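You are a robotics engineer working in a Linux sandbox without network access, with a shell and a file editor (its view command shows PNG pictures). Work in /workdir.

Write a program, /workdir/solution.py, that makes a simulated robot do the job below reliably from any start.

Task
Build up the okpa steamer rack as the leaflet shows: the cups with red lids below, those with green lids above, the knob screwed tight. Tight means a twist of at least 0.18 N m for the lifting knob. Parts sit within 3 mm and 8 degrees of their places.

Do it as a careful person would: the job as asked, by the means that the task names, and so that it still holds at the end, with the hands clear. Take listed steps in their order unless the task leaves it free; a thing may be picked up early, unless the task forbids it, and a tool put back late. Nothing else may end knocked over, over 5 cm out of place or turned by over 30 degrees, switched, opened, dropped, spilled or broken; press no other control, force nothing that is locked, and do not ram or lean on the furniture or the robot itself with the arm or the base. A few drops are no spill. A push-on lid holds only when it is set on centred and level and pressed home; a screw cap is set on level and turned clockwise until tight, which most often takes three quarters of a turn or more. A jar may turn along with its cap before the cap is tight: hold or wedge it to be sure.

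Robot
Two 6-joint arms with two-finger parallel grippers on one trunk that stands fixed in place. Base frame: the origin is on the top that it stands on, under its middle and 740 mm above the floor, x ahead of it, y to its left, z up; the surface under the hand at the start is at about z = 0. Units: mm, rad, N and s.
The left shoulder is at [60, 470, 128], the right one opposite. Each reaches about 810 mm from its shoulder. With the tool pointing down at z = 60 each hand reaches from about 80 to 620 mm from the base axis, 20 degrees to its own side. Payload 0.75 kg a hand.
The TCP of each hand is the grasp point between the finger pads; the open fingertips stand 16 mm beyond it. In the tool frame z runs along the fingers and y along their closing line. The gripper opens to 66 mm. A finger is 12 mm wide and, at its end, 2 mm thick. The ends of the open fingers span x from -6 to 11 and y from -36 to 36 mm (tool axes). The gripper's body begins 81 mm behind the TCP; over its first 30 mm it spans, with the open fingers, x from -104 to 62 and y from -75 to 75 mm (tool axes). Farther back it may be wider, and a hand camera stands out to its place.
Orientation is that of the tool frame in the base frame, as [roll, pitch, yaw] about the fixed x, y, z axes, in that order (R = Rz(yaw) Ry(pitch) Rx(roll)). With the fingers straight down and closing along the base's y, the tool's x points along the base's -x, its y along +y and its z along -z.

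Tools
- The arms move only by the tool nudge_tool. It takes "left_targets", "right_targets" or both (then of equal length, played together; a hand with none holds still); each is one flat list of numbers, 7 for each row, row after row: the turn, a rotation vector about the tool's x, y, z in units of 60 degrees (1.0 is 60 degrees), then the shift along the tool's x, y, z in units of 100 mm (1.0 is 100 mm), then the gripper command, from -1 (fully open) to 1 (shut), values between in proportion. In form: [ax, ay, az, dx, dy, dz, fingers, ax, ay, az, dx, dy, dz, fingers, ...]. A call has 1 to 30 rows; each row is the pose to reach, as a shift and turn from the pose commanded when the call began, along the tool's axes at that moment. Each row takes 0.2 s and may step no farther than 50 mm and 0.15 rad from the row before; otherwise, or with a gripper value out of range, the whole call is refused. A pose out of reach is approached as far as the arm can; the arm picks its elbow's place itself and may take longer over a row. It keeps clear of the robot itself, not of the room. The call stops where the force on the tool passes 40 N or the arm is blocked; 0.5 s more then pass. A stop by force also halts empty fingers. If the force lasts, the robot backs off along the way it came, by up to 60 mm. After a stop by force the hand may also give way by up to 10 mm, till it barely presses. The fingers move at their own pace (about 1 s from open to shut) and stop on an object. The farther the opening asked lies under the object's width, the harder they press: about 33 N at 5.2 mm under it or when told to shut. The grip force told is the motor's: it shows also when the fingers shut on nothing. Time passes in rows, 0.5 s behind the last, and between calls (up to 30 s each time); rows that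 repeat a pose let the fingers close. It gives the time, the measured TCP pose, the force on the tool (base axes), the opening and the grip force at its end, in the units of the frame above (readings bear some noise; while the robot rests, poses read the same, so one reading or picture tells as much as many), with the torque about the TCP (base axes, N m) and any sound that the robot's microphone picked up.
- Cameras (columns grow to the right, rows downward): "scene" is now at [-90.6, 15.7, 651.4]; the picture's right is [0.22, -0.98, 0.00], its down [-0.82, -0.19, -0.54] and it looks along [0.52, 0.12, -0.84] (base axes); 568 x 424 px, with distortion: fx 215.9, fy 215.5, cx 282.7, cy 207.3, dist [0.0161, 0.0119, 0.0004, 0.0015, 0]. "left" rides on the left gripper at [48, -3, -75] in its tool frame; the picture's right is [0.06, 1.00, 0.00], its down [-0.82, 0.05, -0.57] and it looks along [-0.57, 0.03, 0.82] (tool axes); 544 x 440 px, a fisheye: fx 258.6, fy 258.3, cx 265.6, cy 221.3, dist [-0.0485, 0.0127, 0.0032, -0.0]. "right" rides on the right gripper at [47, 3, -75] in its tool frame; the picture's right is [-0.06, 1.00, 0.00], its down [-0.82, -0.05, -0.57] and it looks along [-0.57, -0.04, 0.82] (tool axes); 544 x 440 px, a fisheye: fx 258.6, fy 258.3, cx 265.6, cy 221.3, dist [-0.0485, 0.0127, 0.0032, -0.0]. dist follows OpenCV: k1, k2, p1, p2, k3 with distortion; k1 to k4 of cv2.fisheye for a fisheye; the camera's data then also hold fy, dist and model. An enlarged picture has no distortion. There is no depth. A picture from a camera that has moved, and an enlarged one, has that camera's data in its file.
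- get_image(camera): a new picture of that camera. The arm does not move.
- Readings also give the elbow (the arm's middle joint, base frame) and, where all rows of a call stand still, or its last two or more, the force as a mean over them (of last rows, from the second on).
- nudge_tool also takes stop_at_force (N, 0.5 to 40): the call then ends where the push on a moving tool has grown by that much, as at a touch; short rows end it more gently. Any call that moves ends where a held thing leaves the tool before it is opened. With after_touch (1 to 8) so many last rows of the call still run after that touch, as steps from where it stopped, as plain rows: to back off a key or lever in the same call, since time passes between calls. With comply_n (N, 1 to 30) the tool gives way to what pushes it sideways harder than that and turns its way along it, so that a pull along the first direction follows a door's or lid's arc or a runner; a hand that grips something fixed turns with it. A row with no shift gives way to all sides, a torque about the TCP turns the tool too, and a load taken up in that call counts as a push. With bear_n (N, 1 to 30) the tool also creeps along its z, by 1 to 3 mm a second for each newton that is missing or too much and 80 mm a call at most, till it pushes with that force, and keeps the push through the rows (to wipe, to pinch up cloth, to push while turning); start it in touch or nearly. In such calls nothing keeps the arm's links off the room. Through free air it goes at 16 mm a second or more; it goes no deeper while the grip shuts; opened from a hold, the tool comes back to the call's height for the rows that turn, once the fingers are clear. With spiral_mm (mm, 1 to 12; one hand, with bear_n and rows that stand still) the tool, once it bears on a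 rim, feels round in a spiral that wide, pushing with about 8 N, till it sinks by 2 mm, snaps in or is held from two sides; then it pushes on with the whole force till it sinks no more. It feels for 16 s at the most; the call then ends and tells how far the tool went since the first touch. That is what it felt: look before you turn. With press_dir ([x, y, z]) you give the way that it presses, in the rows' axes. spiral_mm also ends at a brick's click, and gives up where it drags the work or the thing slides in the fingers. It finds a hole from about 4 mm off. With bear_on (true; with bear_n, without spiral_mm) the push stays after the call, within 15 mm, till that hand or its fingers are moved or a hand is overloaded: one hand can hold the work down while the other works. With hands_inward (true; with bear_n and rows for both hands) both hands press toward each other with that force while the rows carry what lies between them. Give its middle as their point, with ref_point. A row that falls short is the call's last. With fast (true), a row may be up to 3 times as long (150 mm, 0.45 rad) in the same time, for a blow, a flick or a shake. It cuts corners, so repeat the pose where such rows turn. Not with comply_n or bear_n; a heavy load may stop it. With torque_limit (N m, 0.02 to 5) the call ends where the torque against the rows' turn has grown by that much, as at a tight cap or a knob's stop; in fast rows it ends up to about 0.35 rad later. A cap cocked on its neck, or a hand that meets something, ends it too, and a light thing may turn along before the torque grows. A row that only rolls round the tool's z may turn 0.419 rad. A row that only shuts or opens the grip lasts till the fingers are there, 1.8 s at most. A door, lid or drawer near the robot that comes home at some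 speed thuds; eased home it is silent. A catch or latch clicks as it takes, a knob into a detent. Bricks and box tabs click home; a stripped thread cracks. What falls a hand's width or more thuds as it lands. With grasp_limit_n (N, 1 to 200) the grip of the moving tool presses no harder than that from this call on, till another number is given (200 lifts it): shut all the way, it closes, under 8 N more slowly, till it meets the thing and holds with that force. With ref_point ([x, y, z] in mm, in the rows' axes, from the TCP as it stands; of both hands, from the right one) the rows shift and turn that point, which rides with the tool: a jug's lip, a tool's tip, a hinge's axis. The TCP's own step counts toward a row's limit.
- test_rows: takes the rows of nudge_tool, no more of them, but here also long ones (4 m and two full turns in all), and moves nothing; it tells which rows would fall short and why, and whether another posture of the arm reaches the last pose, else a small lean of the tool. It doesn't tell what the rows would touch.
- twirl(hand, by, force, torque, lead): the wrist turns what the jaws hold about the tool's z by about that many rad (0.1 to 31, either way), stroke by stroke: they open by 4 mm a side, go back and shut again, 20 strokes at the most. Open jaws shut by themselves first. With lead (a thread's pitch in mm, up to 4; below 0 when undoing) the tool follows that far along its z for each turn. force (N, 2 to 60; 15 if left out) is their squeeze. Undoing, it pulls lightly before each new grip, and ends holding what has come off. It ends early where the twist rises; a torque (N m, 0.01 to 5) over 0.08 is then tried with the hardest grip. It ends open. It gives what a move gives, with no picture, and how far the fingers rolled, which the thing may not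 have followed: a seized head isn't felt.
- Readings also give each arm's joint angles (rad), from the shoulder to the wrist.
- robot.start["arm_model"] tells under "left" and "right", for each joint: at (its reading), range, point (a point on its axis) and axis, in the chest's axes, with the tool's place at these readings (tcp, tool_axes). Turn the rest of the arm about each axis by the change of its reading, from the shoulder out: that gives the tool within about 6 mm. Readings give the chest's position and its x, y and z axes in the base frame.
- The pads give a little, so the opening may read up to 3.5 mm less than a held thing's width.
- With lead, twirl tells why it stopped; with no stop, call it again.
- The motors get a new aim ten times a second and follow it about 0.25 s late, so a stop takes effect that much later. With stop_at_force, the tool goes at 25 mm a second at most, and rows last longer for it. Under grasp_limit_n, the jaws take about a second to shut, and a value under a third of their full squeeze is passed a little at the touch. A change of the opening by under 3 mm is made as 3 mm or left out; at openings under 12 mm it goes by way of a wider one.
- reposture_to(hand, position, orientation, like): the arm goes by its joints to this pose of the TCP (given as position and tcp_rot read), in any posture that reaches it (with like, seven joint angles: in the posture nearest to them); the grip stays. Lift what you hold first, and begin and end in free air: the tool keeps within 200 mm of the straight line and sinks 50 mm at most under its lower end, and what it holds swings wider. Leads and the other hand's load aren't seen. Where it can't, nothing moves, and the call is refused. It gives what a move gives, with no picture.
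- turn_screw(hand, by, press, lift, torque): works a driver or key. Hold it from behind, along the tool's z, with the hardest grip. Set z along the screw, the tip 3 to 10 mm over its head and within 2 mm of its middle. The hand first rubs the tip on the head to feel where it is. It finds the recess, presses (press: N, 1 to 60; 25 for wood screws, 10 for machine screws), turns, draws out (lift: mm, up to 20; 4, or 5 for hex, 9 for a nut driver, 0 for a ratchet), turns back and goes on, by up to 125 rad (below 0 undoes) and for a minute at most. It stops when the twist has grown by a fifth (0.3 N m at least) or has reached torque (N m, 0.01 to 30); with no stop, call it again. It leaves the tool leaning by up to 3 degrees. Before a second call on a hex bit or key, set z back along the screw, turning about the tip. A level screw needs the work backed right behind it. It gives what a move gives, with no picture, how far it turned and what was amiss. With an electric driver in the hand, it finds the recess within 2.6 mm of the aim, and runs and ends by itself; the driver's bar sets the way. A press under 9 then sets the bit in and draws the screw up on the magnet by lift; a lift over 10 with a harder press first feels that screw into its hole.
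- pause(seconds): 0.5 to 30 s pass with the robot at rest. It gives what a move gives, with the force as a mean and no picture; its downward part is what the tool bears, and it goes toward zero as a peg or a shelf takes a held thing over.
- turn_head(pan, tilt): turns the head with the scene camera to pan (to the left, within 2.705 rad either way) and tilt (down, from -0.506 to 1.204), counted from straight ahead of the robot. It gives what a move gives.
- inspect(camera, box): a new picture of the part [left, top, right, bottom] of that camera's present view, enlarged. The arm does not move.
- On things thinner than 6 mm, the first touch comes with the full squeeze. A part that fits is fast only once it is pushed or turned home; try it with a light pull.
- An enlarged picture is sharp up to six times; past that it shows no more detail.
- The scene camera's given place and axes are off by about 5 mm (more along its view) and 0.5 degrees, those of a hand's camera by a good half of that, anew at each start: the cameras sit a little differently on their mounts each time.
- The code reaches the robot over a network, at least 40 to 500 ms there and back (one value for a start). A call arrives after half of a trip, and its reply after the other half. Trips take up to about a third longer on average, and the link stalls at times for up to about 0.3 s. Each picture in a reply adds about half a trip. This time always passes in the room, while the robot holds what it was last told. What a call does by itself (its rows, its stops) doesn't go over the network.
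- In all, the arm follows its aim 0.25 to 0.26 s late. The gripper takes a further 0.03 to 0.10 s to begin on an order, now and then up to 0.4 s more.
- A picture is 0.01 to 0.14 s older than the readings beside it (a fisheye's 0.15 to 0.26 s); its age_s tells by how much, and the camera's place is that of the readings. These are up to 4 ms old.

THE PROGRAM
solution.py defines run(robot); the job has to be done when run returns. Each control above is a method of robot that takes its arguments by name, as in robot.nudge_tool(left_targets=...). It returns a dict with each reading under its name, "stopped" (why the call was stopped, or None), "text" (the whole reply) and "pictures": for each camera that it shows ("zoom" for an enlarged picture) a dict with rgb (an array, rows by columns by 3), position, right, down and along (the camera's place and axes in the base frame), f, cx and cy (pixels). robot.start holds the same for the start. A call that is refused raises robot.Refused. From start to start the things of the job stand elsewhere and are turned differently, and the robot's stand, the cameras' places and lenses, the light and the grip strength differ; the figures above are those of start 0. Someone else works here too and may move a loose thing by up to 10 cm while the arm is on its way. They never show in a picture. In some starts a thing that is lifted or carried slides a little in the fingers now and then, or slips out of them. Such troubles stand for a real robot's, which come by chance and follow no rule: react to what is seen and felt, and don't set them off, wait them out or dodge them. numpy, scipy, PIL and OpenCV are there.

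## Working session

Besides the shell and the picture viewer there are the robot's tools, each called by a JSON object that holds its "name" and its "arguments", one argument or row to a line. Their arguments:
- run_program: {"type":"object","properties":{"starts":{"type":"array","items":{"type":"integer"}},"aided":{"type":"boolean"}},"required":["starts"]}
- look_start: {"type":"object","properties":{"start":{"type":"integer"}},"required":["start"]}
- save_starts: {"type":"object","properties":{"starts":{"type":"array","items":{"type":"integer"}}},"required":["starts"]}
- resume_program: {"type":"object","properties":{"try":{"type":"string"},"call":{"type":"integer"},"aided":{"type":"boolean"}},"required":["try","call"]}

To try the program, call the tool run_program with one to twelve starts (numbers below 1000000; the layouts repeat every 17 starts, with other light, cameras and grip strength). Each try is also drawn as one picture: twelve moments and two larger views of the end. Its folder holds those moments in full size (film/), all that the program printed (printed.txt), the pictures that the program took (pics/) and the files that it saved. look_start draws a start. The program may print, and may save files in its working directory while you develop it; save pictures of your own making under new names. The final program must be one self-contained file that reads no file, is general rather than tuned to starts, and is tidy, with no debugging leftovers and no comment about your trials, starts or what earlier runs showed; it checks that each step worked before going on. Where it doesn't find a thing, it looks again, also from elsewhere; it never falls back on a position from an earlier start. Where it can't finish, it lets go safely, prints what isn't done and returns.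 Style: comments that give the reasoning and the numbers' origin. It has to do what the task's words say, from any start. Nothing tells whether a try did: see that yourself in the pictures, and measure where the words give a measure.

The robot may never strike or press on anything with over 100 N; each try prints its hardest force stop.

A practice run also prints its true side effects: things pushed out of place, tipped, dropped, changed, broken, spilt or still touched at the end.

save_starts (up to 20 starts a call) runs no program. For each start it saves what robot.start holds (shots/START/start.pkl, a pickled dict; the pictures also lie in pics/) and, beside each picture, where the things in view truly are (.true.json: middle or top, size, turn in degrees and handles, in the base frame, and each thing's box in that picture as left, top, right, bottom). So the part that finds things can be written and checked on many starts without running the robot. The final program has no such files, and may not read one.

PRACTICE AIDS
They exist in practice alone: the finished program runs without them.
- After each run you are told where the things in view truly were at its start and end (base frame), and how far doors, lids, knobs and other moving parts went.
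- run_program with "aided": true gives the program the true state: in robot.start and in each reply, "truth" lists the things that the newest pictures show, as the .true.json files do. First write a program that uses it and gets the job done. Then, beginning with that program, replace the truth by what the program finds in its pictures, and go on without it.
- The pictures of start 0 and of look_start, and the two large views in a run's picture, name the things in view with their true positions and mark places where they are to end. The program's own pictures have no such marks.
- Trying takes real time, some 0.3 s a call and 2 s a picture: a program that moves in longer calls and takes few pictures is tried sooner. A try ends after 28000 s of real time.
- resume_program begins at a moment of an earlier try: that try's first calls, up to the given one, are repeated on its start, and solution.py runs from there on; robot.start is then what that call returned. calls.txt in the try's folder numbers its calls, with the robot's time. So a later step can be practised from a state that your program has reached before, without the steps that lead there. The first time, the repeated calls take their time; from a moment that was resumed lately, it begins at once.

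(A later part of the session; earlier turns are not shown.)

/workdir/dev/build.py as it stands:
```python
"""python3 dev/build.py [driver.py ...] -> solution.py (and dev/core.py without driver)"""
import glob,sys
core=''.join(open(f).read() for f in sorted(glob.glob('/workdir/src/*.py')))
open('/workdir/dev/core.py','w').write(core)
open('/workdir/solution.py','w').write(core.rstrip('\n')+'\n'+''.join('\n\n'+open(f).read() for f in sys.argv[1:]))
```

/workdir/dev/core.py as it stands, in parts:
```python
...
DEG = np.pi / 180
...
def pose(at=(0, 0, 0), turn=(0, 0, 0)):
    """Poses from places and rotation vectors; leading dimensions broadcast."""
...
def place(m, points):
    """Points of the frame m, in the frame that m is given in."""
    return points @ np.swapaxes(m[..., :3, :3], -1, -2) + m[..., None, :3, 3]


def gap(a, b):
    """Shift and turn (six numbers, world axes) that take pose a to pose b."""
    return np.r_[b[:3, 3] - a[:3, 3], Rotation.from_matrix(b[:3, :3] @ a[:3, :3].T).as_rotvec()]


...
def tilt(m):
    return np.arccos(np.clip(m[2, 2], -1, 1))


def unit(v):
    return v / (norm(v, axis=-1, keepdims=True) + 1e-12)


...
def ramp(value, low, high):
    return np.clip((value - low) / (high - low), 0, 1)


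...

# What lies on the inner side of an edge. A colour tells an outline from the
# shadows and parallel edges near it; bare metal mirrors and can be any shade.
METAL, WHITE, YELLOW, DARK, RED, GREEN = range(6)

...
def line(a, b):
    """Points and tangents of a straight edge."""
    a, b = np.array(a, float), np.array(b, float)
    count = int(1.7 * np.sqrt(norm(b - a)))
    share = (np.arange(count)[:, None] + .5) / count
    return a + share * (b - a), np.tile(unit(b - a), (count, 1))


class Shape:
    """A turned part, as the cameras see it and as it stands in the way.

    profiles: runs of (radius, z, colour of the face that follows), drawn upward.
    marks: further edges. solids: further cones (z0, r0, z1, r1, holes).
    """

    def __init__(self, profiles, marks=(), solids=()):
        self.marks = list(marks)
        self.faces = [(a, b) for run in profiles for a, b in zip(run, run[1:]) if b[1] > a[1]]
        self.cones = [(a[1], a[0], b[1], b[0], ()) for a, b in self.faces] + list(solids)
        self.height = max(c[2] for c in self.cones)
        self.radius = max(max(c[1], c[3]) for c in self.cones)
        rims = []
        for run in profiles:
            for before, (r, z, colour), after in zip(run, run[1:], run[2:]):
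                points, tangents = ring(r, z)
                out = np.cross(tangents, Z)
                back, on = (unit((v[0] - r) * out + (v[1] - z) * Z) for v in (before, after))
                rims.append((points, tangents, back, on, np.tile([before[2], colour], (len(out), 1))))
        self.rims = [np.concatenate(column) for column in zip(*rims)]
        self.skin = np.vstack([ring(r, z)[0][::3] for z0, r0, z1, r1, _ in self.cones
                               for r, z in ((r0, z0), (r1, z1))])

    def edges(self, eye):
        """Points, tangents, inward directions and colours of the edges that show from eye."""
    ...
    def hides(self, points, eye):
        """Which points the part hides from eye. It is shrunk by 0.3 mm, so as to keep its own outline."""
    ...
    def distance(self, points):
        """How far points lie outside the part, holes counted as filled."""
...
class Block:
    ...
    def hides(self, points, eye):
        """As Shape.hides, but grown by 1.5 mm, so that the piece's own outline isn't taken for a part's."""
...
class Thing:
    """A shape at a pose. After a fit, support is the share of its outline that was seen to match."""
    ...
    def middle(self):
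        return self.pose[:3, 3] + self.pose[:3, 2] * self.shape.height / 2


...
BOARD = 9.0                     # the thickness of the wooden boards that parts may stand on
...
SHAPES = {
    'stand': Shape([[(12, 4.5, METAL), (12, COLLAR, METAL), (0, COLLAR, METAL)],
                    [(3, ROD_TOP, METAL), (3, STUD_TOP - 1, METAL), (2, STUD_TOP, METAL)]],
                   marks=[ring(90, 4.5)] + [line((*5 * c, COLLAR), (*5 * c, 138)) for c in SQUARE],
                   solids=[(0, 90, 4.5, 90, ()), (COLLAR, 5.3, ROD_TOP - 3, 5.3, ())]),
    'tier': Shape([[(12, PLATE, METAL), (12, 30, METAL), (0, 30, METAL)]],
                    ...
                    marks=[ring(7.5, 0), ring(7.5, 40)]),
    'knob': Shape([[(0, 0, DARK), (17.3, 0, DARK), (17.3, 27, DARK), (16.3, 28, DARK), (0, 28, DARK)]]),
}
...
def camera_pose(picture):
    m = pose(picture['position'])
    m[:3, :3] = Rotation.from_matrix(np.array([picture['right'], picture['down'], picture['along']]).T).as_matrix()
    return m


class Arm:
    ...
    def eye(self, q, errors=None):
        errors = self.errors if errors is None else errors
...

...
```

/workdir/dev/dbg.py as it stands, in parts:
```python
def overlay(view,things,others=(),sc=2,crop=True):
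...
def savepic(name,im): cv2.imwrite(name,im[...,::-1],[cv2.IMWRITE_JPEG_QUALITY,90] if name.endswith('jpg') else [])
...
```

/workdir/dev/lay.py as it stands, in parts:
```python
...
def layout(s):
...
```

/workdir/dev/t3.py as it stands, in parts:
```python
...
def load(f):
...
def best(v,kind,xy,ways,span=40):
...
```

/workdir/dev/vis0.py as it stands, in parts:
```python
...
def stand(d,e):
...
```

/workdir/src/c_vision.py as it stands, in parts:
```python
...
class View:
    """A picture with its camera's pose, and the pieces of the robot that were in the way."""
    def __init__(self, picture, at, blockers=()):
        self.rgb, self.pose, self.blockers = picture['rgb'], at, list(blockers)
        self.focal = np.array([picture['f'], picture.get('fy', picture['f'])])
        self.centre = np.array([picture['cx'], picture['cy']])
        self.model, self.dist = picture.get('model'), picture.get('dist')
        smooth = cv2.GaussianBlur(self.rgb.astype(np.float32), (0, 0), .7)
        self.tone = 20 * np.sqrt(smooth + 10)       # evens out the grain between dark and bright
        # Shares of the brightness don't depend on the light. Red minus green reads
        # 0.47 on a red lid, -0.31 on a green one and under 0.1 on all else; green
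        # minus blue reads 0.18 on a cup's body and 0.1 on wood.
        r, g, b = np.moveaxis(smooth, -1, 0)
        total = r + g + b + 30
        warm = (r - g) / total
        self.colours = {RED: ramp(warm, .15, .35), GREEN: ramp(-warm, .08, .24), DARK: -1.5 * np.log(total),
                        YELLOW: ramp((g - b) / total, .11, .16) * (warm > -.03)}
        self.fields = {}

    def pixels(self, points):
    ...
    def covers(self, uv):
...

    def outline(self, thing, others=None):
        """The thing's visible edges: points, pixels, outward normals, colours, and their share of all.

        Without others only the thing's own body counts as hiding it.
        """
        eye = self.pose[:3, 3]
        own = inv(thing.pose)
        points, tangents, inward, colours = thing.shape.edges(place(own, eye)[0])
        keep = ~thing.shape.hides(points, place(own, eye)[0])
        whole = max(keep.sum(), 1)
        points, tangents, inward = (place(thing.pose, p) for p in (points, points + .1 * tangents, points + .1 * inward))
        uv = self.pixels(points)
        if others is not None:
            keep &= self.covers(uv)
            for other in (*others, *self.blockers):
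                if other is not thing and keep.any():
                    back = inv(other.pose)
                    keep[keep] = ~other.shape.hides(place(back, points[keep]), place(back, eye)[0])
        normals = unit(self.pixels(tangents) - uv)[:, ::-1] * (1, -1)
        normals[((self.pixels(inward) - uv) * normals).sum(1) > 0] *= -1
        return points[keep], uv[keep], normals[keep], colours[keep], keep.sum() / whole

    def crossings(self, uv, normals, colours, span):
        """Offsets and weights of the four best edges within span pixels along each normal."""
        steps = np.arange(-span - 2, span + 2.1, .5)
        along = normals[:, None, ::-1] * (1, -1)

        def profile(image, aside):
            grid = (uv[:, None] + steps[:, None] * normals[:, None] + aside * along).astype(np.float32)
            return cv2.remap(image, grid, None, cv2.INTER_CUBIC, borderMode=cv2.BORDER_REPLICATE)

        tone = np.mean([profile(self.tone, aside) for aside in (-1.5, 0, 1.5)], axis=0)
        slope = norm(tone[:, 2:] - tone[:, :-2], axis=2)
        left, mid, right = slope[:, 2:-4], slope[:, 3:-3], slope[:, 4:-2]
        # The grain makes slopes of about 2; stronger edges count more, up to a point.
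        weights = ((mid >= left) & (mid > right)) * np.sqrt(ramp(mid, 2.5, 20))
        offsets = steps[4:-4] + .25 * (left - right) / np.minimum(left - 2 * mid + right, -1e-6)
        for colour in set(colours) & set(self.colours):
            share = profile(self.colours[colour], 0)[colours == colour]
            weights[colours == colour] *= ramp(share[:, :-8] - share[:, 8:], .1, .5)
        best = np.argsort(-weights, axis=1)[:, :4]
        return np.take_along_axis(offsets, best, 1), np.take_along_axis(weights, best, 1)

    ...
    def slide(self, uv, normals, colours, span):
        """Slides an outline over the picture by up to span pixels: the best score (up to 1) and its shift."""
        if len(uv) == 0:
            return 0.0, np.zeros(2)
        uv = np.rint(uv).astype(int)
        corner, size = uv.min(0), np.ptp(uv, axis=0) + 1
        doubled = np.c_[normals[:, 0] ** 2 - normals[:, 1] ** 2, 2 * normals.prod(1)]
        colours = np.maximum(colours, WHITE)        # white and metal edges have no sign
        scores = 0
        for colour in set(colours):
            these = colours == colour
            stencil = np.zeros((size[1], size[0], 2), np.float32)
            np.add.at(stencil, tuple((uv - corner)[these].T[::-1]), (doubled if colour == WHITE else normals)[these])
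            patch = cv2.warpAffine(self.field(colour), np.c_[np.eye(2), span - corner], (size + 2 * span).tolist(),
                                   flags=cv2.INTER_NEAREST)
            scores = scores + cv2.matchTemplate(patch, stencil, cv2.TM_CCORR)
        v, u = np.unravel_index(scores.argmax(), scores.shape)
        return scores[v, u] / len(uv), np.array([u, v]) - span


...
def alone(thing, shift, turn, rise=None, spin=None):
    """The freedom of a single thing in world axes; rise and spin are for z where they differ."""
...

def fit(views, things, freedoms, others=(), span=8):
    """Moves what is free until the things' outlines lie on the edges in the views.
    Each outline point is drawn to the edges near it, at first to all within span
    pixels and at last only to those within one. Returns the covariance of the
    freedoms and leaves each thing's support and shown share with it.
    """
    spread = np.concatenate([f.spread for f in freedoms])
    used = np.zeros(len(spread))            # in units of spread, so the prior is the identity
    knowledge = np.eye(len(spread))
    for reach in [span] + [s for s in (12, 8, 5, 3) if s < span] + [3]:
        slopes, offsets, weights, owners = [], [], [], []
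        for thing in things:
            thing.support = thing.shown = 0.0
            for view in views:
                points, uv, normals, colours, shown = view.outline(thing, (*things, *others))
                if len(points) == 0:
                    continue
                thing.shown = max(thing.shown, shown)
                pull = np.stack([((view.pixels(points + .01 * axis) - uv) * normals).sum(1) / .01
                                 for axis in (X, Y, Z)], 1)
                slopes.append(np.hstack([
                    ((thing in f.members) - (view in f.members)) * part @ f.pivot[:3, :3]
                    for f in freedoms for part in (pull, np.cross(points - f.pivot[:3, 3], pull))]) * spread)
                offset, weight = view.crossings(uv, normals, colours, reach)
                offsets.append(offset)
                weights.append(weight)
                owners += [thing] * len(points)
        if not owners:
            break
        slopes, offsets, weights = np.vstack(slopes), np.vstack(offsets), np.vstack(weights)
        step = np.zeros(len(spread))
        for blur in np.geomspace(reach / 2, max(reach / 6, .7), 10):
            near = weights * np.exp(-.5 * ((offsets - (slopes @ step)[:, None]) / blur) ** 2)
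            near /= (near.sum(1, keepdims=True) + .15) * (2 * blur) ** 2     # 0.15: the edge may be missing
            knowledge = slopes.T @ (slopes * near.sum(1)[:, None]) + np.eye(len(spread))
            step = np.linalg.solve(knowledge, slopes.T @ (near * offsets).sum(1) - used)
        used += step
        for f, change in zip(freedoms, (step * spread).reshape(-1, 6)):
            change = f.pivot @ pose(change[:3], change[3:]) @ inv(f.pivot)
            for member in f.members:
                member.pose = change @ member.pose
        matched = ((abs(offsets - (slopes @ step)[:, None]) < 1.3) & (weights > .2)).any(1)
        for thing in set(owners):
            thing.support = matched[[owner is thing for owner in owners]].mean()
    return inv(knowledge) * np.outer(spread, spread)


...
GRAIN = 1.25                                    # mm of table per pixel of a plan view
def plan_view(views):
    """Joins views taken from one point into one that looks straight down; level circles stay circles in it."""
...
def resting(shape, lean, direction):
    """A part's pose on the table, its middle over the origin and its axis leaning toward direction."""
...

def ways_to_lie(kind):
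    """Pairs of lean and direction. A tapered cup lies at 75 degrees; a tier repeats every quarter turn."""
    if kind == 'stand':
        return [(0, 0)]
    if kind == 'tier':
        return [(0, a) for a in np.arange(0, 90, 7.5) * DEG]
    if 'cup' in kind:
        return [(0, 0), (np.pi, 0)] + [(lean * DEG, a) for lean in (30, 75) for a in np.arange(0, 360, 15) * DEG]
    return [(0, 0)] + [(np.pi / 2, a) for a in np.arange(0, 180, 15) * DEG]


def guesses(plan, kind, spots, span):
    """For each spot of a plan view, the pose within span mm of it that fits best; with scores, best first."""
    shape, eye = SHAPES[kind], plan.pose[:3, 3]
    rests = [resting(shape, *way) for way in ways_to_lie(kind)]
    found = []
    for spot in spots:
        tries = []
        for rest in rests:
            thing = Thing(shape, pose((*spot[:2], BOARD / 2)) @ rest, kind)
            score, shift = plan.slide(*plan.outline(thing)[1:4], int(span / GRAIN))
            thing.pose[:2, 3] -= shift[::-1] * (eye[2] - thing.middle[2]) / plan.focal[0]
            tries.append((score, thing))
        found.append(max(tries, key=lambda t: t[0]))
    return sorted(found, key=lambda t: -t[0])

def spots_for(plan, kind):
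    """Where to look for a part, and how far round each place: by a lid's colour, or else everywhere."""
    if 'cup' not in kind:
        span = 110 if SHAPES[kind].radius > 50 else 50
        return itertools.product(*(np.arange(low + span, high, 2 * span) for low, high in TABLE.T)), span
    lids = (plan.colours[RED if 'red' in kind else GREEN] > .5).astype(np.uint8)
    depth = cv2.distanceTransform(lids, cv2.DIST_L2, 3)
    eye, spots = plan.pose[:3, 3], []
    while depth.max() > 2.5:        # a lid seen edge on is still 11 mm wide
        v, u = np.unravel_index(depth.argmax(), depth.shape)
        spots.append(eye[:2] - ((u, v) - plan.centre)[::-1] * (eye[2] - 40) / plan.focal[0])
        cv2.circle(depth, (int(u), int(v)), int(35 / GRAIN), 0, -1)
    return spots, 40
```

View /tmp/a.png

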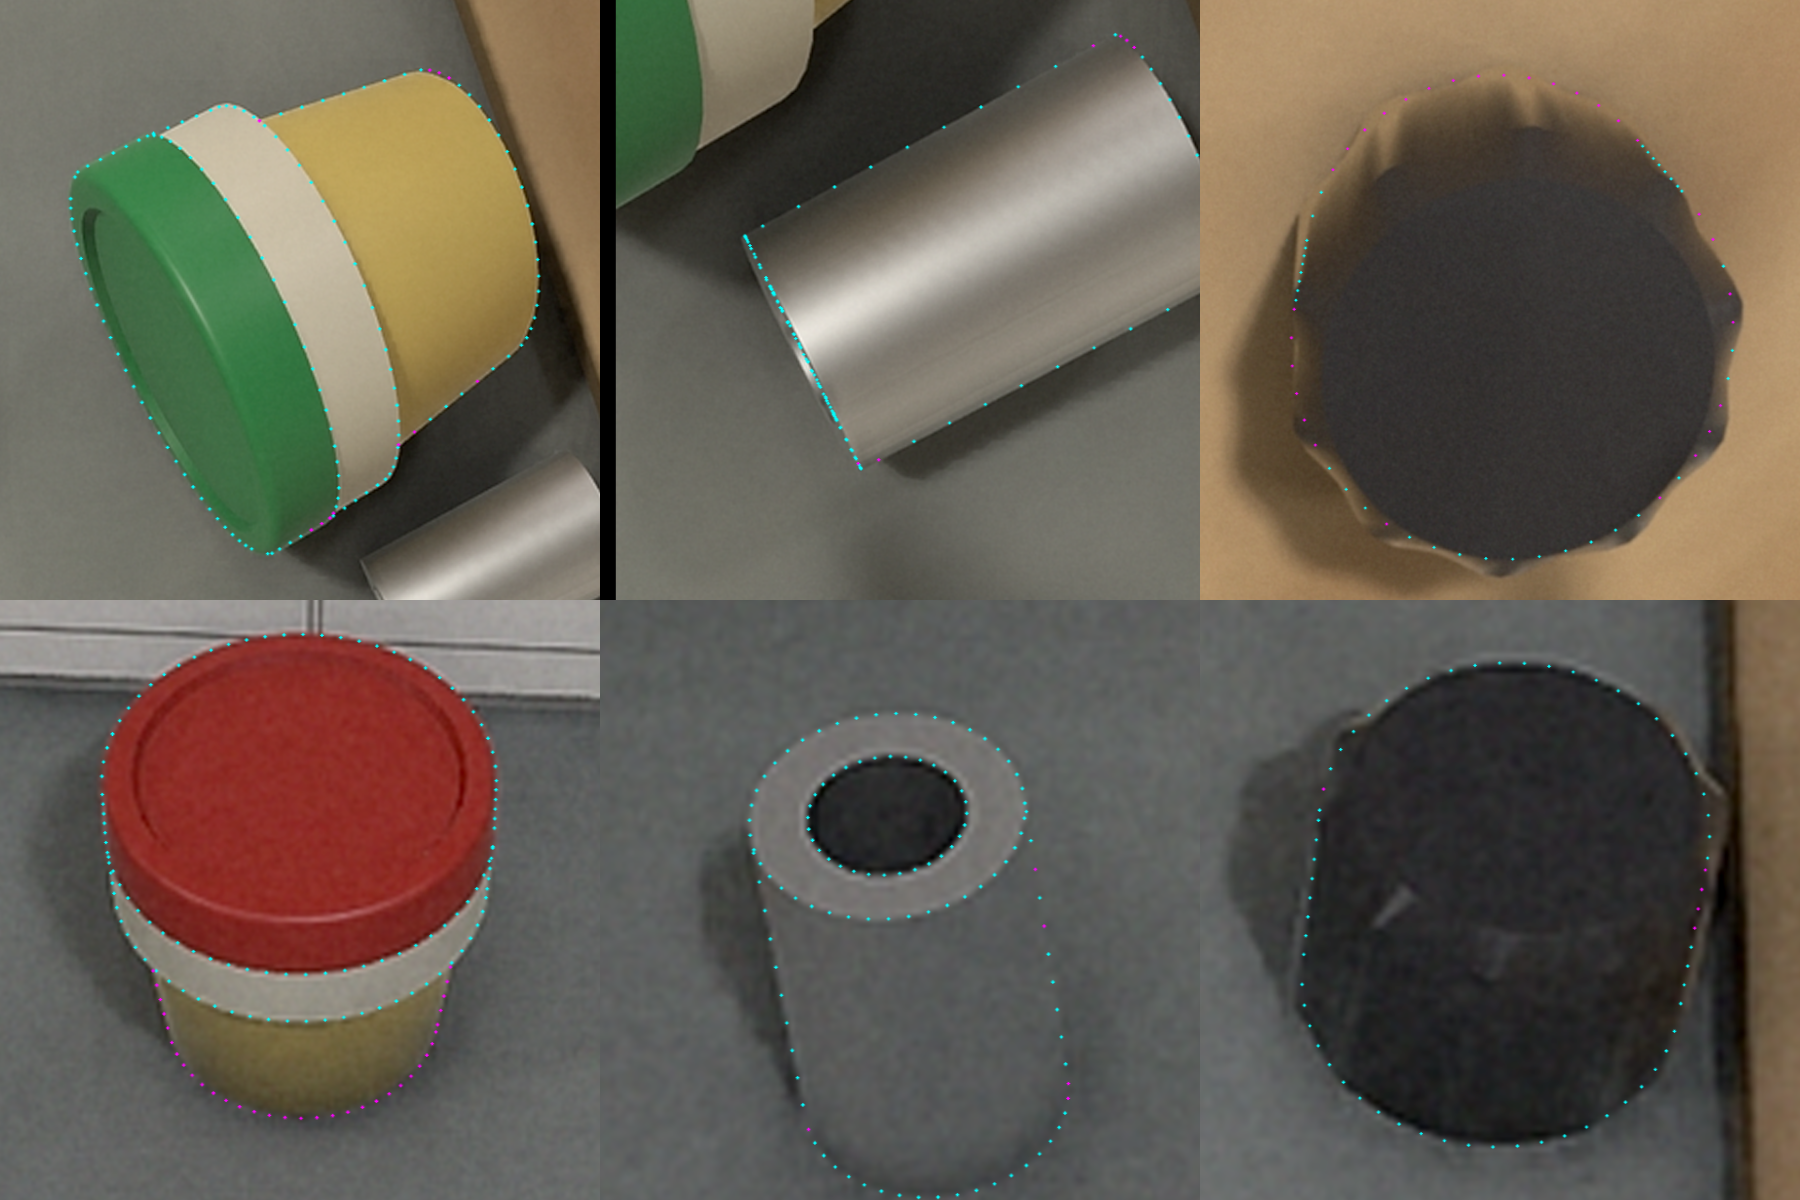

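```bash
cd /workdir && python3 - <<'E'
s=open('src/b_shapes.py').read()
s=s.replace("METAL, WHITE, YELLOW, DARK, RED, GREEN = range(6)","METAL, YELLOW, WHITE, DARK, RED, GREEN = range(6)")
s=s.replace("""# What lies on the inner side of an edge. A colour tells an outline from the
# shadows and parallel edges near it; bare metal mirrors and can be any shade.""","""# What lies on the inner side of an edge. The last three tell an outline from the
# shadows and parallel edges near it; the others mirror too much to be relied on.""")
s=s.replace("count = int(1.7 * np.sqrt(norm(b - a)))","count = int(2.6 * np.sqrt(norm(b - a)))")
open('src/b_shapes.py','w').write(s)
s=open('src/c_vision.py').read()
s=s.replace("""        # 0.47 on a red lid, -0.31 on a green one and under 0.1 on all else; green
        # minus blue reads 0.18 on a cup's body and 0.1 on wood.""","""        # 0.47 on a red lid, -0.31 on a green one and under 0.1 on all else.""")
s=s.replace("""DARK: -1.5 * np.log(total),
                        YELLOW: ramp((g - b) / total, .11, .16) * (warm > -.03)}""","DARK: -1.5 * np.log(total)}")
a=s.index("        keep = ~thing.shape.hides(points"); b=s.index("    def crossings")
s=s[:a]+'''        keep = np.flatnonzero(~thing.shape.hides(points, place(own, eye)[0]))
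        uv = self.pixels(place(thing.pose, points))
        keep = keep[np.unique(uv[keep] // 3 @ (1, 1e4), return_index=True)[1]]      # crowded points tell no more than one
        whole = max(len(keep), 1)
        if others is not None:
            keep = keep[self.covers(uv[keep])]
            for other in (*others, *self.blockers):
                if other is not thing and len(keep):
                    back = inv(other.pose)
                    keep = keep[~other.shape.hides(place(back @ thing.pose, points[keep]), place(back, eye)[0])]
        points, uv = points[keep], uv[keep]
        along, inward = (self.pixels(place(thing.pose, points + .1 * d[keep])) - uv for d in (tangents, inward))
        normals = unit(along)[:, ::-1] * (1, -1)
        normals[(inward * normals).sum(1) > 0] *= -1
        return place(thing.pose, points), uv, normals, colours[keep], len(keep) / whole

'''+s[b:]
s=s.replace("""        matched = ((abs(offsets - (slopes @ step)[:, None]) < 1.3) & (weights > .2)).any(1)
""","""        matched = ((abs(offsets - (slopes @ step)[:, None]) < 1.2) * ramp(weights, 0, .5)).max(1)
""")
s=s.replace("# white and metal edges have no sign","# the edges without a sign share one field")
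a=s.index("def ways_to_lie"); b=s.index("def spots_for")
s=s[:a]+'''def ways_to_lie(kind):
    """Pairs of lean and direction. A tapered cup lies at 75 degrees; a tier repeats every quarter turn."""
    if kind == 'stand':
        return [(0, 0)]
    if kind == 'tier':
        return [(0, a) for a in np.arange(0, 90, 7.5) * DEG]
    if 'cup' in kind:
        return [(0, 0), (np.pi, 0)] + [(75 * DEG, a) for a in np.arange(0, 360, 15) * DEG]
    return [(0, 0)] + [(np.pi / 2, a) for a in np.arange(0, 180, 15) * DEG]


def guesses(plan, kind, spot, span, others=None):
    """For each way to lie, the place within span mm of spot that fits a plan view best; with scores, best first."""
    found = []
    for way in ways_to_lie(kind):
        thing = Thing(SHAPES[kind], pose((*spot[:2], BOARD / 2)) @ resting(SHAPES[kind], *way), kind)
        _, uv, normals, colours, shown = plan.outline(thing, others)
        score, shift = plan.slide(uv, normals, colours, int(span / GRAIN))
        thing.pose[:2, 3] -= shift[::-1] * (plan.pose[2, 3] - thing.middle[2]) / plan.focal[0]
        found.append((score * ramp(shown, 0, .7), thing))
    return sorted(found, key=lambda pair: -pair[0])


'''+s[b:]
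open('src/c_vision.py','w').write(s)
E
python3 dev/build.py dev/dbg.py dev/x4.py; cat > dev/t2.py <<'E'
from core import *
exec(open('/workdir/dev/dbg.py').read())
import pickle,time,glob,sys
from lay import layout
KEY={'stand':'stand','tier':'tier','red cup':'red okpa','green cup':'green okpa','sleeve':'sleeve','knob':'knob'}
def taken(t,known):
    m=t.middle
    return m[0]>560 or norm(m[:2])<55 or norm(abs(m[:2])-(60,470))<105 or any(k.shape.distance(place(inv(k.pose),m))[0]<3 for k in known)
for f in sorted(glob.glob('runs/00[67]*/data.pkl')):
    D=pickle.load(open(f,'rb')); s=int(f.split('start')[1].split('/')[0]); L=layout(s%17)
    tiles=[View(p,camera_pose(p)) for p in D['tiles']]; plan=plan_view(tiles)
    print('start',s); known=[]
    for kind,n in (('tier',2),('stand',1),('red cup',4),('green cup',4),('knob',1),('sleeve',1)):
        t0=time.time(); spots,span=spots_for(plan,kind)
        G=sorted([guesses(plan,kind,sp,span)[0] for sp in spots],key=lambda g:-g[0])
        G=[g for g in G if not taken(g[1],known)][:8]
        G=sorted([guesses(plan,kind,g[1].middle,15,known)[0] for g in G],key=lambda g:-g[0])
        t1=time.time()-t0
        T=np.array([t['centre'] for t in L if KEY[kind] in t['name']]); o=[]; got=[]
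        for sc,t in G:
            if any(norm(t.middle-g.middle)<20 for g in got): continue
            got.append(t)
            fit(tiles,[t],[alone(t,5,.1 if kind!='knob' else .01,spin=.1)],known,span=8)
            d=norm(T[:,:2]-t.middle[:2],axis=1).min()
            if len(o)<n: known.append(t)
            o.append('%s%.2f/%.2f z%.0f t%.0f'%('*' if d<25 else '',sc,t.support,place(t.pose,t.shape.skin)[:,2].min(),tilt(t.pose)/DEG))
            if len(o)>n+2*(kind=='sleeve'): break
        print('  %-9s %.1fs'%(kind,t1),' | '.join(o))
E
python3 dev/t2.py
```

```text
start 20
  tier      1.8s *0.82/0.87 z15 t0 | *0.81/0.99 z18 t0 | 0.31/0.30 z1 t1
  stand     0.2s *0.66/0.91 z1 t1 | 0.29/0.44 z-2 t1
  red cup   1.4s *0.91/0.99 z3 t0 | *0.89/0.99 z7 t1 | *0.84/1.00 z-2 t1 | *0.84/0.99 z-4 t0
  green cup 1.9s *0.89/1.00 z-1 t1 | *0.84/0.99 z5 t0 | *0.83/0.99 z-2 t0 | *0.82/0.98 z-1 t76
  knob      2.9s *0.93/0.84 z-2 t0 | 0.67/0.56 z4 t90
  sleeve    2.9s 0.64/0.64 z3 t89 | 0.55/0.76 z-1 t79 | 0.55/0.62 z5 t88 | 0.52/0.58 z3 t89
start 21
  tier      1.7s *0.86/0.97 z8 t0 | *0.80/0.92 z13 t1 | 0.33/0.32 z-7 t2
  stand     0.2s *0.67/0.91 z-4 t0 | 0.31/0.47 z2 t2
  red cup   1.2s *0.87/0.99 z1 t1 | *0.75/0.99 z-12 t0 | *0.74/0.97 z-7 t1 | *0.74/1.00 z-10 t1
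  green cup 1.6s *0.85/0.98 z2 t1 | *0.77/1.00 z-6 t75 | *0.73/0.98 z-3 t0 | *0.70/0.95 z-7 t13 | 0.40/0.53 z3 t5
  knob      2.8s *0.89/0.65 z1 t0 | 0.67/0.67 z5 t90
  sleeve    2.8s *0.84/0.94 z2 t1 | 0.65/0.59 z7 t89 | 0.58/0.63 z4 t91 | 0.54/0.60 z3 t85
start 25
  tier      1.7s *0.71/0.94 z15 t0 | *0.64/0.98 z7 t5 | 0.31/0.34 z2 t1
  stand     0.2s *0.68/0.92 z-1 t0 | 0.42/0.51 z6 t1
  red cup   1.4s *0.89/1.00 z3 t1 | *0.86/0.99 z4 t0 | *0.86/1.00 z3 t0 | *0.75/0.99 z-5 t1
  green cup 2.1s *0.89/0.99 z3 t1 | *0.87/1.00 z-3 t1 | *0.84/1.00 z-4 t75 | *0.82/0.98 z1 t1 | 0.36/0.59 z3 t2
  knob      2.9s *0.89/0.73 z-1 t0 | 0.67/0.57 z5 t90
  sleeve    3.0s *0.81/0.95 z4 t0 | 0.48/0.58 z5 t88 | 0.47/0.72 z3 t93 | 0.47/0.76 z4 t90
start 29
  tier      1.9s *0.84/0.93 z12 t0 | *0.74/0.97 z12 t0 | 0.33/0.31 z-7 t2
  stand     0.2s *0.69/0.90 z-4 t0 | 0.39/0.46 z5 t1
  red cup   1.3s *0.83/0.98 z-2 t0 | *0.73/0.97 z-8 t1 | *0.73/0.95 z-6 t76 | *0.67/0.98 z-8 t1
  green cup 2.3s *0.84/0.97 z0 t1 | *0.83/0.97 z-1 t0 | *0.81/1.00 z-3 t1 | *0.80/0.99 z-6 t0 | 0.38/0.55 z3 t1
  knob      3.0s *0.89/0.67 z4 t0 | 0.79/0.61 z6 t0
  sleeve    3.0s *0.77/0.95 z5 t0 | 0.52/0.65 z4 t93 | 0.52/0.64 z5 t92 | 0.51/0.59 z1 t82
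start 30
  tier      2.1s *0.86/0.95 z8 t0 | *0.85/0.99 z13 t1 | 0.31/0.35 z-3 t2
  stand     0.2s *0.70/0.91 z-5 t1 | 0.30/0.39 z1 t3
  red cup   1.9s *0.84/1.00 z1 t1 | *0.83/0.99 z-2 t0 | *0.74/0.95 z-4 t75 | *0.63/0.96 z-10 t75 | 0.46/0.50 z4 t2
  green cup 2.2s *0.88/0.99 z-9 t75 | *0.86/0.99 z-7 t75 | *0.86/1.00 z-4 t1 | *0.82/0.99 z1 t1 | 0.40/0.49 z5 t82
  knob      3.2s *0.92/0.80 z-1 t0 | 0.60/0.36 z5 t90
  sleeve    3.1s *0.80/0.94 z2 t0 | 0.57/0.62 z4 t86 | 0.57/0.53 z3 t87 | 0.55/0.65 z4 t87
start 31
  tier      1.8s *0.82/0.98 z18 t0 | *0.75/0.95 z17 t0 | 0.32/0.37 z-12 t1
  stand     0.2s *0.73/0.93 z2 t0 | 0.32/0.48 z1 t2
  red cup   0.9s *0.89/0.99 z5 t1 | *0.88/1.00 z5 t1 | *0.86/0.99 z-4 t1 | *0.82/0.99 z-5 t1
  green cup 1.5s *0.87/0.98 z4 t1 | *0.86/0.97 z4 t1 | *0.86/0.98 z5 t0 | *0.85/0.99 z-2 t1
  knob      2.9s *0.90/0.66 z-0 t90 | 0.77/0.82 z5 t90
  sleeve    2.9s *0.77/0.98 z3 t88 | 0.53/0.53 z2 t84 | 0.52/0.41 z3 t96 | 0.50/0.61 z1 t83
start 33
  tier      1.9s *0.81/0.95 z9 t1 | *0.79/0.98 z17 t1 | 0.31/0.26 z-9 t4
  stand     0.2s *0.69/0.91 z0 t1 | 0.28/0.38 z-4 t3
  red cup   1.3s *0.85/0.99 z-2 t1 | *0.83/0.98 z-6 t1 | *0.82/0.99 z-6 t1 | *0.82/0.98 z-7 t1
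  green cup 1.8s *0.87/0.96 z-3 t1 | *0.87/0.99 z1 t1 | *0.79/0.96 z-7 t1 | *0.68/0.98 z-2 t14 | 0.38/0.55 z4 t5
  knob      3.2s *0.87/0.63 z4 t0 | 0.73/0.65 z6 t90
  sleeve    3.2s *0.78/0.94 z6 t0 | 0.72/0.79 z1 t77 | 0.57/0.62 z5 t92 | 0.57/0.74 z2 t90
```

```bash
cd /workdir && cat > dev/t4.py <<'E'
from t3 import *
import glob
from lay import layout
ims=[]
for f in sorted(glob.glob('runs/00[67]*/data.pkl')):
    D=pickle.load(open(f,'rb')); s=int(f.split('start')[1].split('/')[0]); L=layout(s%17)
    k=[t['centre'] for t in L if 'knob' in t['name']][0]
    for p in D['tiles']:
        v=View(p,camera_pose(p)); u=v.pixels(np.array([k]))[0]
        if v.covers(u) and v.covers(u+30) and v.covers(u-30):
            c=cv2.getRectSubPix(p['rgb'],(90,90),tuple(map(float,u))); ims.append(cv2.resize((255*(c/255.)**.6).astype(np.uint8),(360,360),interpolation=cv2.INTER_CUBIC)); break
    C=[]
    for n,q,cmd,q1,q2,r in D['looks']:
        p=r['pictures'][n]; v=View(p,camera_pose(p)); u=v.pixels(np.array([k]))[0]
        if v.covers(u) and u[1]<170: C.append((norm(v.pose[:3,3]-k),p,u))
    if C:
        d,p,u=min(C,key=lambda c:c[0]); c=cv2.getRectSubPix(p['rgb'],(90,90),tuple(map(float,u))); ims.append(cv2.resize((255*(c/255.)**.6).astype(np.uint8),(360,360),interpolation=cv2.INTER_CUBIC))
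ims=(ims+[0*ims[0]]*15)[:10]
savepic('/tmp/a.png',np.vstack([np.hstack(ims[:5]),np.hstack(ims[5:])]))
E
python3 dev/t4.py
```

```text
(no output)
```

View /tmp/a.png

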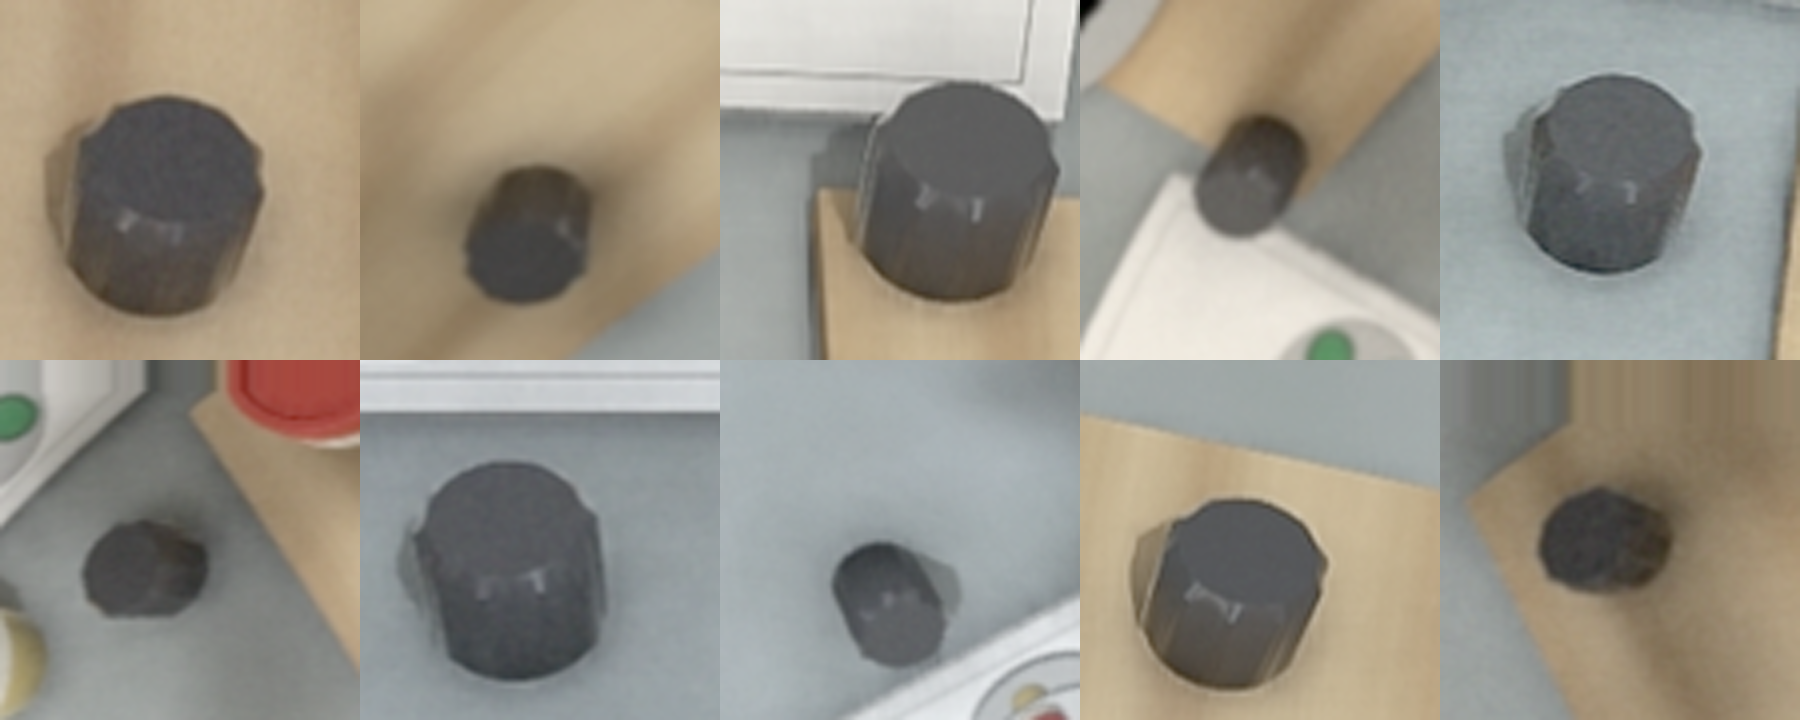

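```bash
cd /workdir && python3 - <<'E'
s=open('src/b_shapes.py').read()
s=s.replace("""Shape([[(0, 0, DARK), (17.3, 0, DARK), (17.3, 27, DARK), (16.3, 28, DARK), (0, 28, DARK)]]),""",
"""Shape([[(0, 0, DARK), (16.1, 0, DARK), (17.1, 4, DARK), (17.1, 24, DARK), (16.1, 28, DARK), (0, 28, DARK)]],
                  rough=.6),      # ten ribs stand out to a radius of 18""")
s=s.replace("""    marks: further edges. solids: further cones (z0, r0, z1, r1, holes).
""","""    marks: further edges. solids: further cones (z0, r0, z1, r1, holes).
    rough: how far the true outline may stray from this one.
""")
s=s.replace("""marks=(), solids=()):
        self.marks = list(marks)""","""marks=(), solids=(), rough=.1):
        self.marks, self.rough = list(marks), rough""")
open('src/b_shapes.py','w').write(s)
s=open('src/c_vision.py').read()
s=s.replace("steps = np.arange(-span - 2, span + 2.1, .5)","steps = np.arange(-span - 3, span + 3.1, .5)")
s=s.replace("left, mid, right = slope[:, 2:-4], slope[:, 3:-3], slope[:, 4:-2]","left, mid, right = slope[:, 4:-6], slope[:, 5:-5], slope[:, 6:-4]")
s=s.replace("steps[4:-4]","steps[6:-6]").replace("share[:, :-8] - share[:, 8:]","share[:, :-12] - share[:, 12:]")
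s=s.replace("slopes, offsets, weights, owners = [], [], [], []","slopes, offsets, weights, slack, owners = [], [], [], [], []")
s=s.replace("""                weights.append(weight)
""","""                weights.append(weight)
                slack.append(thing.shape.rough * norm(pull, axis=1, keepdims=True))
""")
s=s.replace("slopes, offsets, weights = np.vstack(slopes), np.vstack(offsets), np.vstack(weights)","slopes, offsets, weights, slack = map(np.vstack, (slopes, offsets, weights, slack))")
s=s.replace("""max(reach / 6, .7), 10):
""","""max(reach / 6, .7), 10):
            blur = np.hypot(blur, slack)
""")
s=s.replace("< 1.2) * ramp","< 1 + 1.5 * slack) * ramp")
a=s.index("def guesses("); b=s.index("def spots_for")
s=s[:a]+'''def align(view, thing, span, others=None):
    """Shifts a thing over the table, by up to span mm, to where its outline fits best. Returns the score."""
    _, uv, normals, colours, shown = view.outline(thing, others)
    per_mm = (view.pixels(thing.middle + np.array([X, Y])) - view.pixels(thing.middle[None])).T
    score, shift = view.slide(uv, normals, colours, int(min(span * norm(per_mm, 2), 150)))
    thing.pose = pose((*np.linalg.lstsq(per_mm, shift, rcond=.05)[0], 0)) @ thing.pose
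    return score * ramp(shown, 0, .6)


def guesses(view, kind, spot, span, others=None):
    """For each way to lie, the place within span mm of spot that fits best; with scores, best first."""
    found = []
    for lean, direction in ways_to_lie(kind):
        thing = Thing(SHAPES[kind], pose((*spot[:2], BOARD / 2)) @ resting(SHAPES[kind], lean, direction), kind)
        found.append((align(view, thing, span, others) - .04 * (lean > 0), thing))      # in doubt it stands
    return sorted(found, key=lambda pair: -pair[0])


'''+s[b:]
open('src/c_vision.py','w').write(s)
E
python3 dev/build.py dev/dbg.py dev/x4.py; cat > dev/t5.py <<'E'
from core import *
exec(open('/workdir/dev/dbg.py').read())
import pickle,time,glob,sys
from lay import layout
def taken(t,known):
    m=t.middle
    return m[0]>560 or norm(m[:2])<55 or norm(abs(m[:2])-(60,470))<105 or any(k.shape.distance(place(inv(k.pose),m))[0]<t.shape.radius*.3 for k in known)
def lowest(t): return place(t.pose,t.shape.skin)[:,2].min()
def levelling(things):
    flat=[t for t in things if t.kind!='knob' and tilt(t.pose)<3*DEG]
    up=np.median([t.pose[:3,2] for t in flat],axis=0); stand=[t for t in things if t.kind=='stand'][0].pose[:3,3]
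    def level(x): return pose((*stand[:2],x[0]),(x[1],x[2],0))@pose(-stand)
    def misfit(x):
        z=place(level(x),np.array([t.pose[:3,3] for t in flat]))[:,2]
        return np.r_[x[0]/.5,np.where(z<BOARD/2,z,z-BOARD)]
    r=least_squares(misfit,np.r_[0,np.cross(up,Z)[:2]],loss='soft_l1',x_scale=(1,.003,.003))
    return level(r.x)
OUT={}
for f in sorted(glob.glob('runs/00[67]*/data.pkl')):
    D=pickle.load(open(f,'rb')); s=int(f.split('start')[1].split('/')[0]); L=layout(s%17)
    tiles=[View(p,camera_pose(p)) for p in D['tiles']]; plan=plan_view(tiles)
    known=[]
    for kind,n in (('tier',2),('stand',1),('red cup',4),('green cup',4),('knob',1),('sleeve',1)):
        spots,span=spots_for(plan,kind)
        G=sorted([guesses(plan,kind,sp,span)[0] for sp in spots],key=lambda g:-g[0])
        G=[g for g in G if not taken(g[1],known)][:8]
        G=sorted([guesses(plan,kind,g[1].middle,15,known)[0] for g in G],key=lambda g:-g[0])
        for sc,t in G:
            if taken(t,known) or n==0: continue
            fit(tiles,[t],[alone(t,5,.1 if kind!='knob' else .01,spin=.1)],known,span=8)
            fit(tiles,[t],[alone(t,5,.1 if kind!='knob' else .01,spin=.1)],known,span=3)
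            if kind in('knob','sleeve'): print(kind,'%.2f/%.2f t%.0f'%(sc,t.support,tilt(t.pose)/DEG),end=' ')
            if t.support>.75: known.append(t); n-=1
            elif kind in('knob','sleeve'): break
    lv=levelling(known)
    for t in known: t.pose=lv@t.pose
    print('\nstart',s,'level',gap(np.eye(4),lv)[3:]/DEG,' '.join('%s %.1f/%.1f'%(t.kind[:2],lowest(t),tilt(t.pose)/DEG) for t in known))
    T=np.array([t['centre'] for t in L]); M=np.array([t.middle for t in known]); j=norm(M[:,None,:2]-T[:,:2],axis=2)
    j[:,['board' in t['name'] for t in L]]=999; A=T[j.argmin(1)]
    r=least_squares(lambda x:(place(pose((x[0],x[1],0),(0,0,x[2])),M)-A)[:,:2].ravel(),np.zeros(3),loss='soft_l1')
    print('   off',r.x[:2],r.x[2]/DEG,'res',norm(r.fun.reshape(-1,2),axis=1).round(1))
    OUT[s]=(f,lv,[(t.kind,t.pose) for t in known])
pickle.dump(OUT,open('/tmp/known.pkl','wb'))
E
python3 dev/t5.py
```

```text
knob 0.95/1.00 t0 sleeve 0.60/0.62 t91 
start 20 level [-0.79  0.69  0.  ] ti 17.0/1.0 ti 9.8/1.0 st -1.5/0.8 re 4.7/0.9 re 0.3/0.9 re -5.6/0.7 re -9.5/1.0 gr -0.0/0.6 gr 0.1/0.9 gr 1.5/1.1 gr -8.4/74.8 kn 3.0/1.0
   off [ 5.08 -5.23] 0.13192321285557113 res [ 8.2 10.   0.9  3.3  6.   3.2  4.2  1.1  5.2  3.9  1.6  2.9]
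knob 0.93/0.96 t0 sleeve 0.84/0.95 t1 
start 21 level [1.22 0.77 0.  ] ti 18.2/1.1 ti 9.0/1.0 st -1.2/1.1 re -0.8/0.7 re 0.2/1.5 re -8.1/0.8 re -2.6/1.3 gr -0.4/0.4 gr 7.8/1.3 gr -5.9/74.3 gr -4.1/16.4 kn 1.4/1.4 sl 5.8/0.8
   off [-3.71  9.16] 0.30343631479989214 res [8.9 9.1 1.1 3.7 3.5 3.5 2.7 4.  4.5 0.9 2.4 0.6 7.8]
knob 0.92/0.98 t0 sleeve 0.81/0.94 t0 
start 25 level [0.85 0.97 0.  ] ti 8.3/1.0 ti 8.7/6.3 st -1.6/1.1 re -2.2/0.6 re 0.5/1.0 re 10.6/1.1 re -1.2/1.2 gr -0.5/0.4 gr -7.9/0.7 gr 7.4/1.3 gr -6.6/74.2 kn -2.1/1.3 sl 2.2/0.9
   off [-2.7  -0.42] -0.15027280639103968 res [8.  9.9 0.4 5.  2.6 5.4 3.3 3.7 3.7 6.3 0.3 3.6 4.3]
knob 0.93/1.00 t0 sleeve 0.77/0.95 t0 
start 29 level [0.12 1.57 0.  ] ti 6.6/1.6 ti 10.3/1.6 st -2.6/1.3 re 2.8/1.4 re -2.0/1.4 re -11.9/75.3 re -0.7/1.4 gr 2.0/1.2 gr 1.2/1.2 gr 0.9/1.2 gr -12.1/1.1 kn -3.0/1.5 sl 7.3/1.6
   off [ 0.62 -1.18] -0.4783669320604698 res [10.   8.6  1.   7.2  3.7  2.4  3.5  3.3  2.6  6.9  2.7  6.5  2.6]
knob 0.96/1.00 t0 sleeve 0.80/0.94 t0 
start 30 level [-0.18  1.43  0.  ] ti 6.7/1.7 ti 10.7/1.8 st -4.7/1.7 re 2.6/1.6 re 2.2/1.5 re -1.2/74.0 re -10.5/74.8 gr -1.0/1.5 gr -5.0/73.1 gr -4.4/73.3 gr 0.2/1.6 kn 1.3/1.4 sl -1.3/1.7
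   off [ 9.24 -2.82] -0.048774564213220656 res [7.1 9.5 0.8 4.1 3.4 4.7 2.9 2.4 3.1 0.7 4.  1.3 6.6]
knob 0.95/1.00 t0 sleeve 0.73/0.98 t87 
start 31 level [0.4  1.87 0.  ] ti 5.8/1.7 ti 8.8/1.7 st -1.9/1.5 re 0.4/1.3 re -5.4/1.3 re -2.6/1.0 re 0.1/1.6 gr -0.6/1.4 gr 0.1/1.2 gr 5.1/1.6 gr -2.3/1.2 kn -8.1/1.8 sl -6.2/86.3
   off [-10.     0.93] -0.22725908559868935 res [10.1  8.7  0.7  4.9  5.4  2.1  4.6  3.7  6.9  4.1  1.9  1.2  1.9]
knob 0.93/1.00 t0 sleeve 0.78/0.93 t0 
start 33 level [-0.14  1.92  0.  ] ti 5.0/1.5 ti 12.2/1.6 st -2.6/1.9 re -0.0/1.2 re -3.3/1.4 re -13.4/1.0 re -0.7/1.5 gr 0.9/0.9 gr 2.9/1.1 gr -3.8/1.7 gr -8.8/16.0 kn -4.4/1.9 sl 5.3/1.9
   off [-7.72 -6.99] 0.14271732675507406 res [8.1 9.4 1.3 4.1 4.1 4.9 2.8 4.4 2.8 1.4 3.3 5.6 1.1]
```

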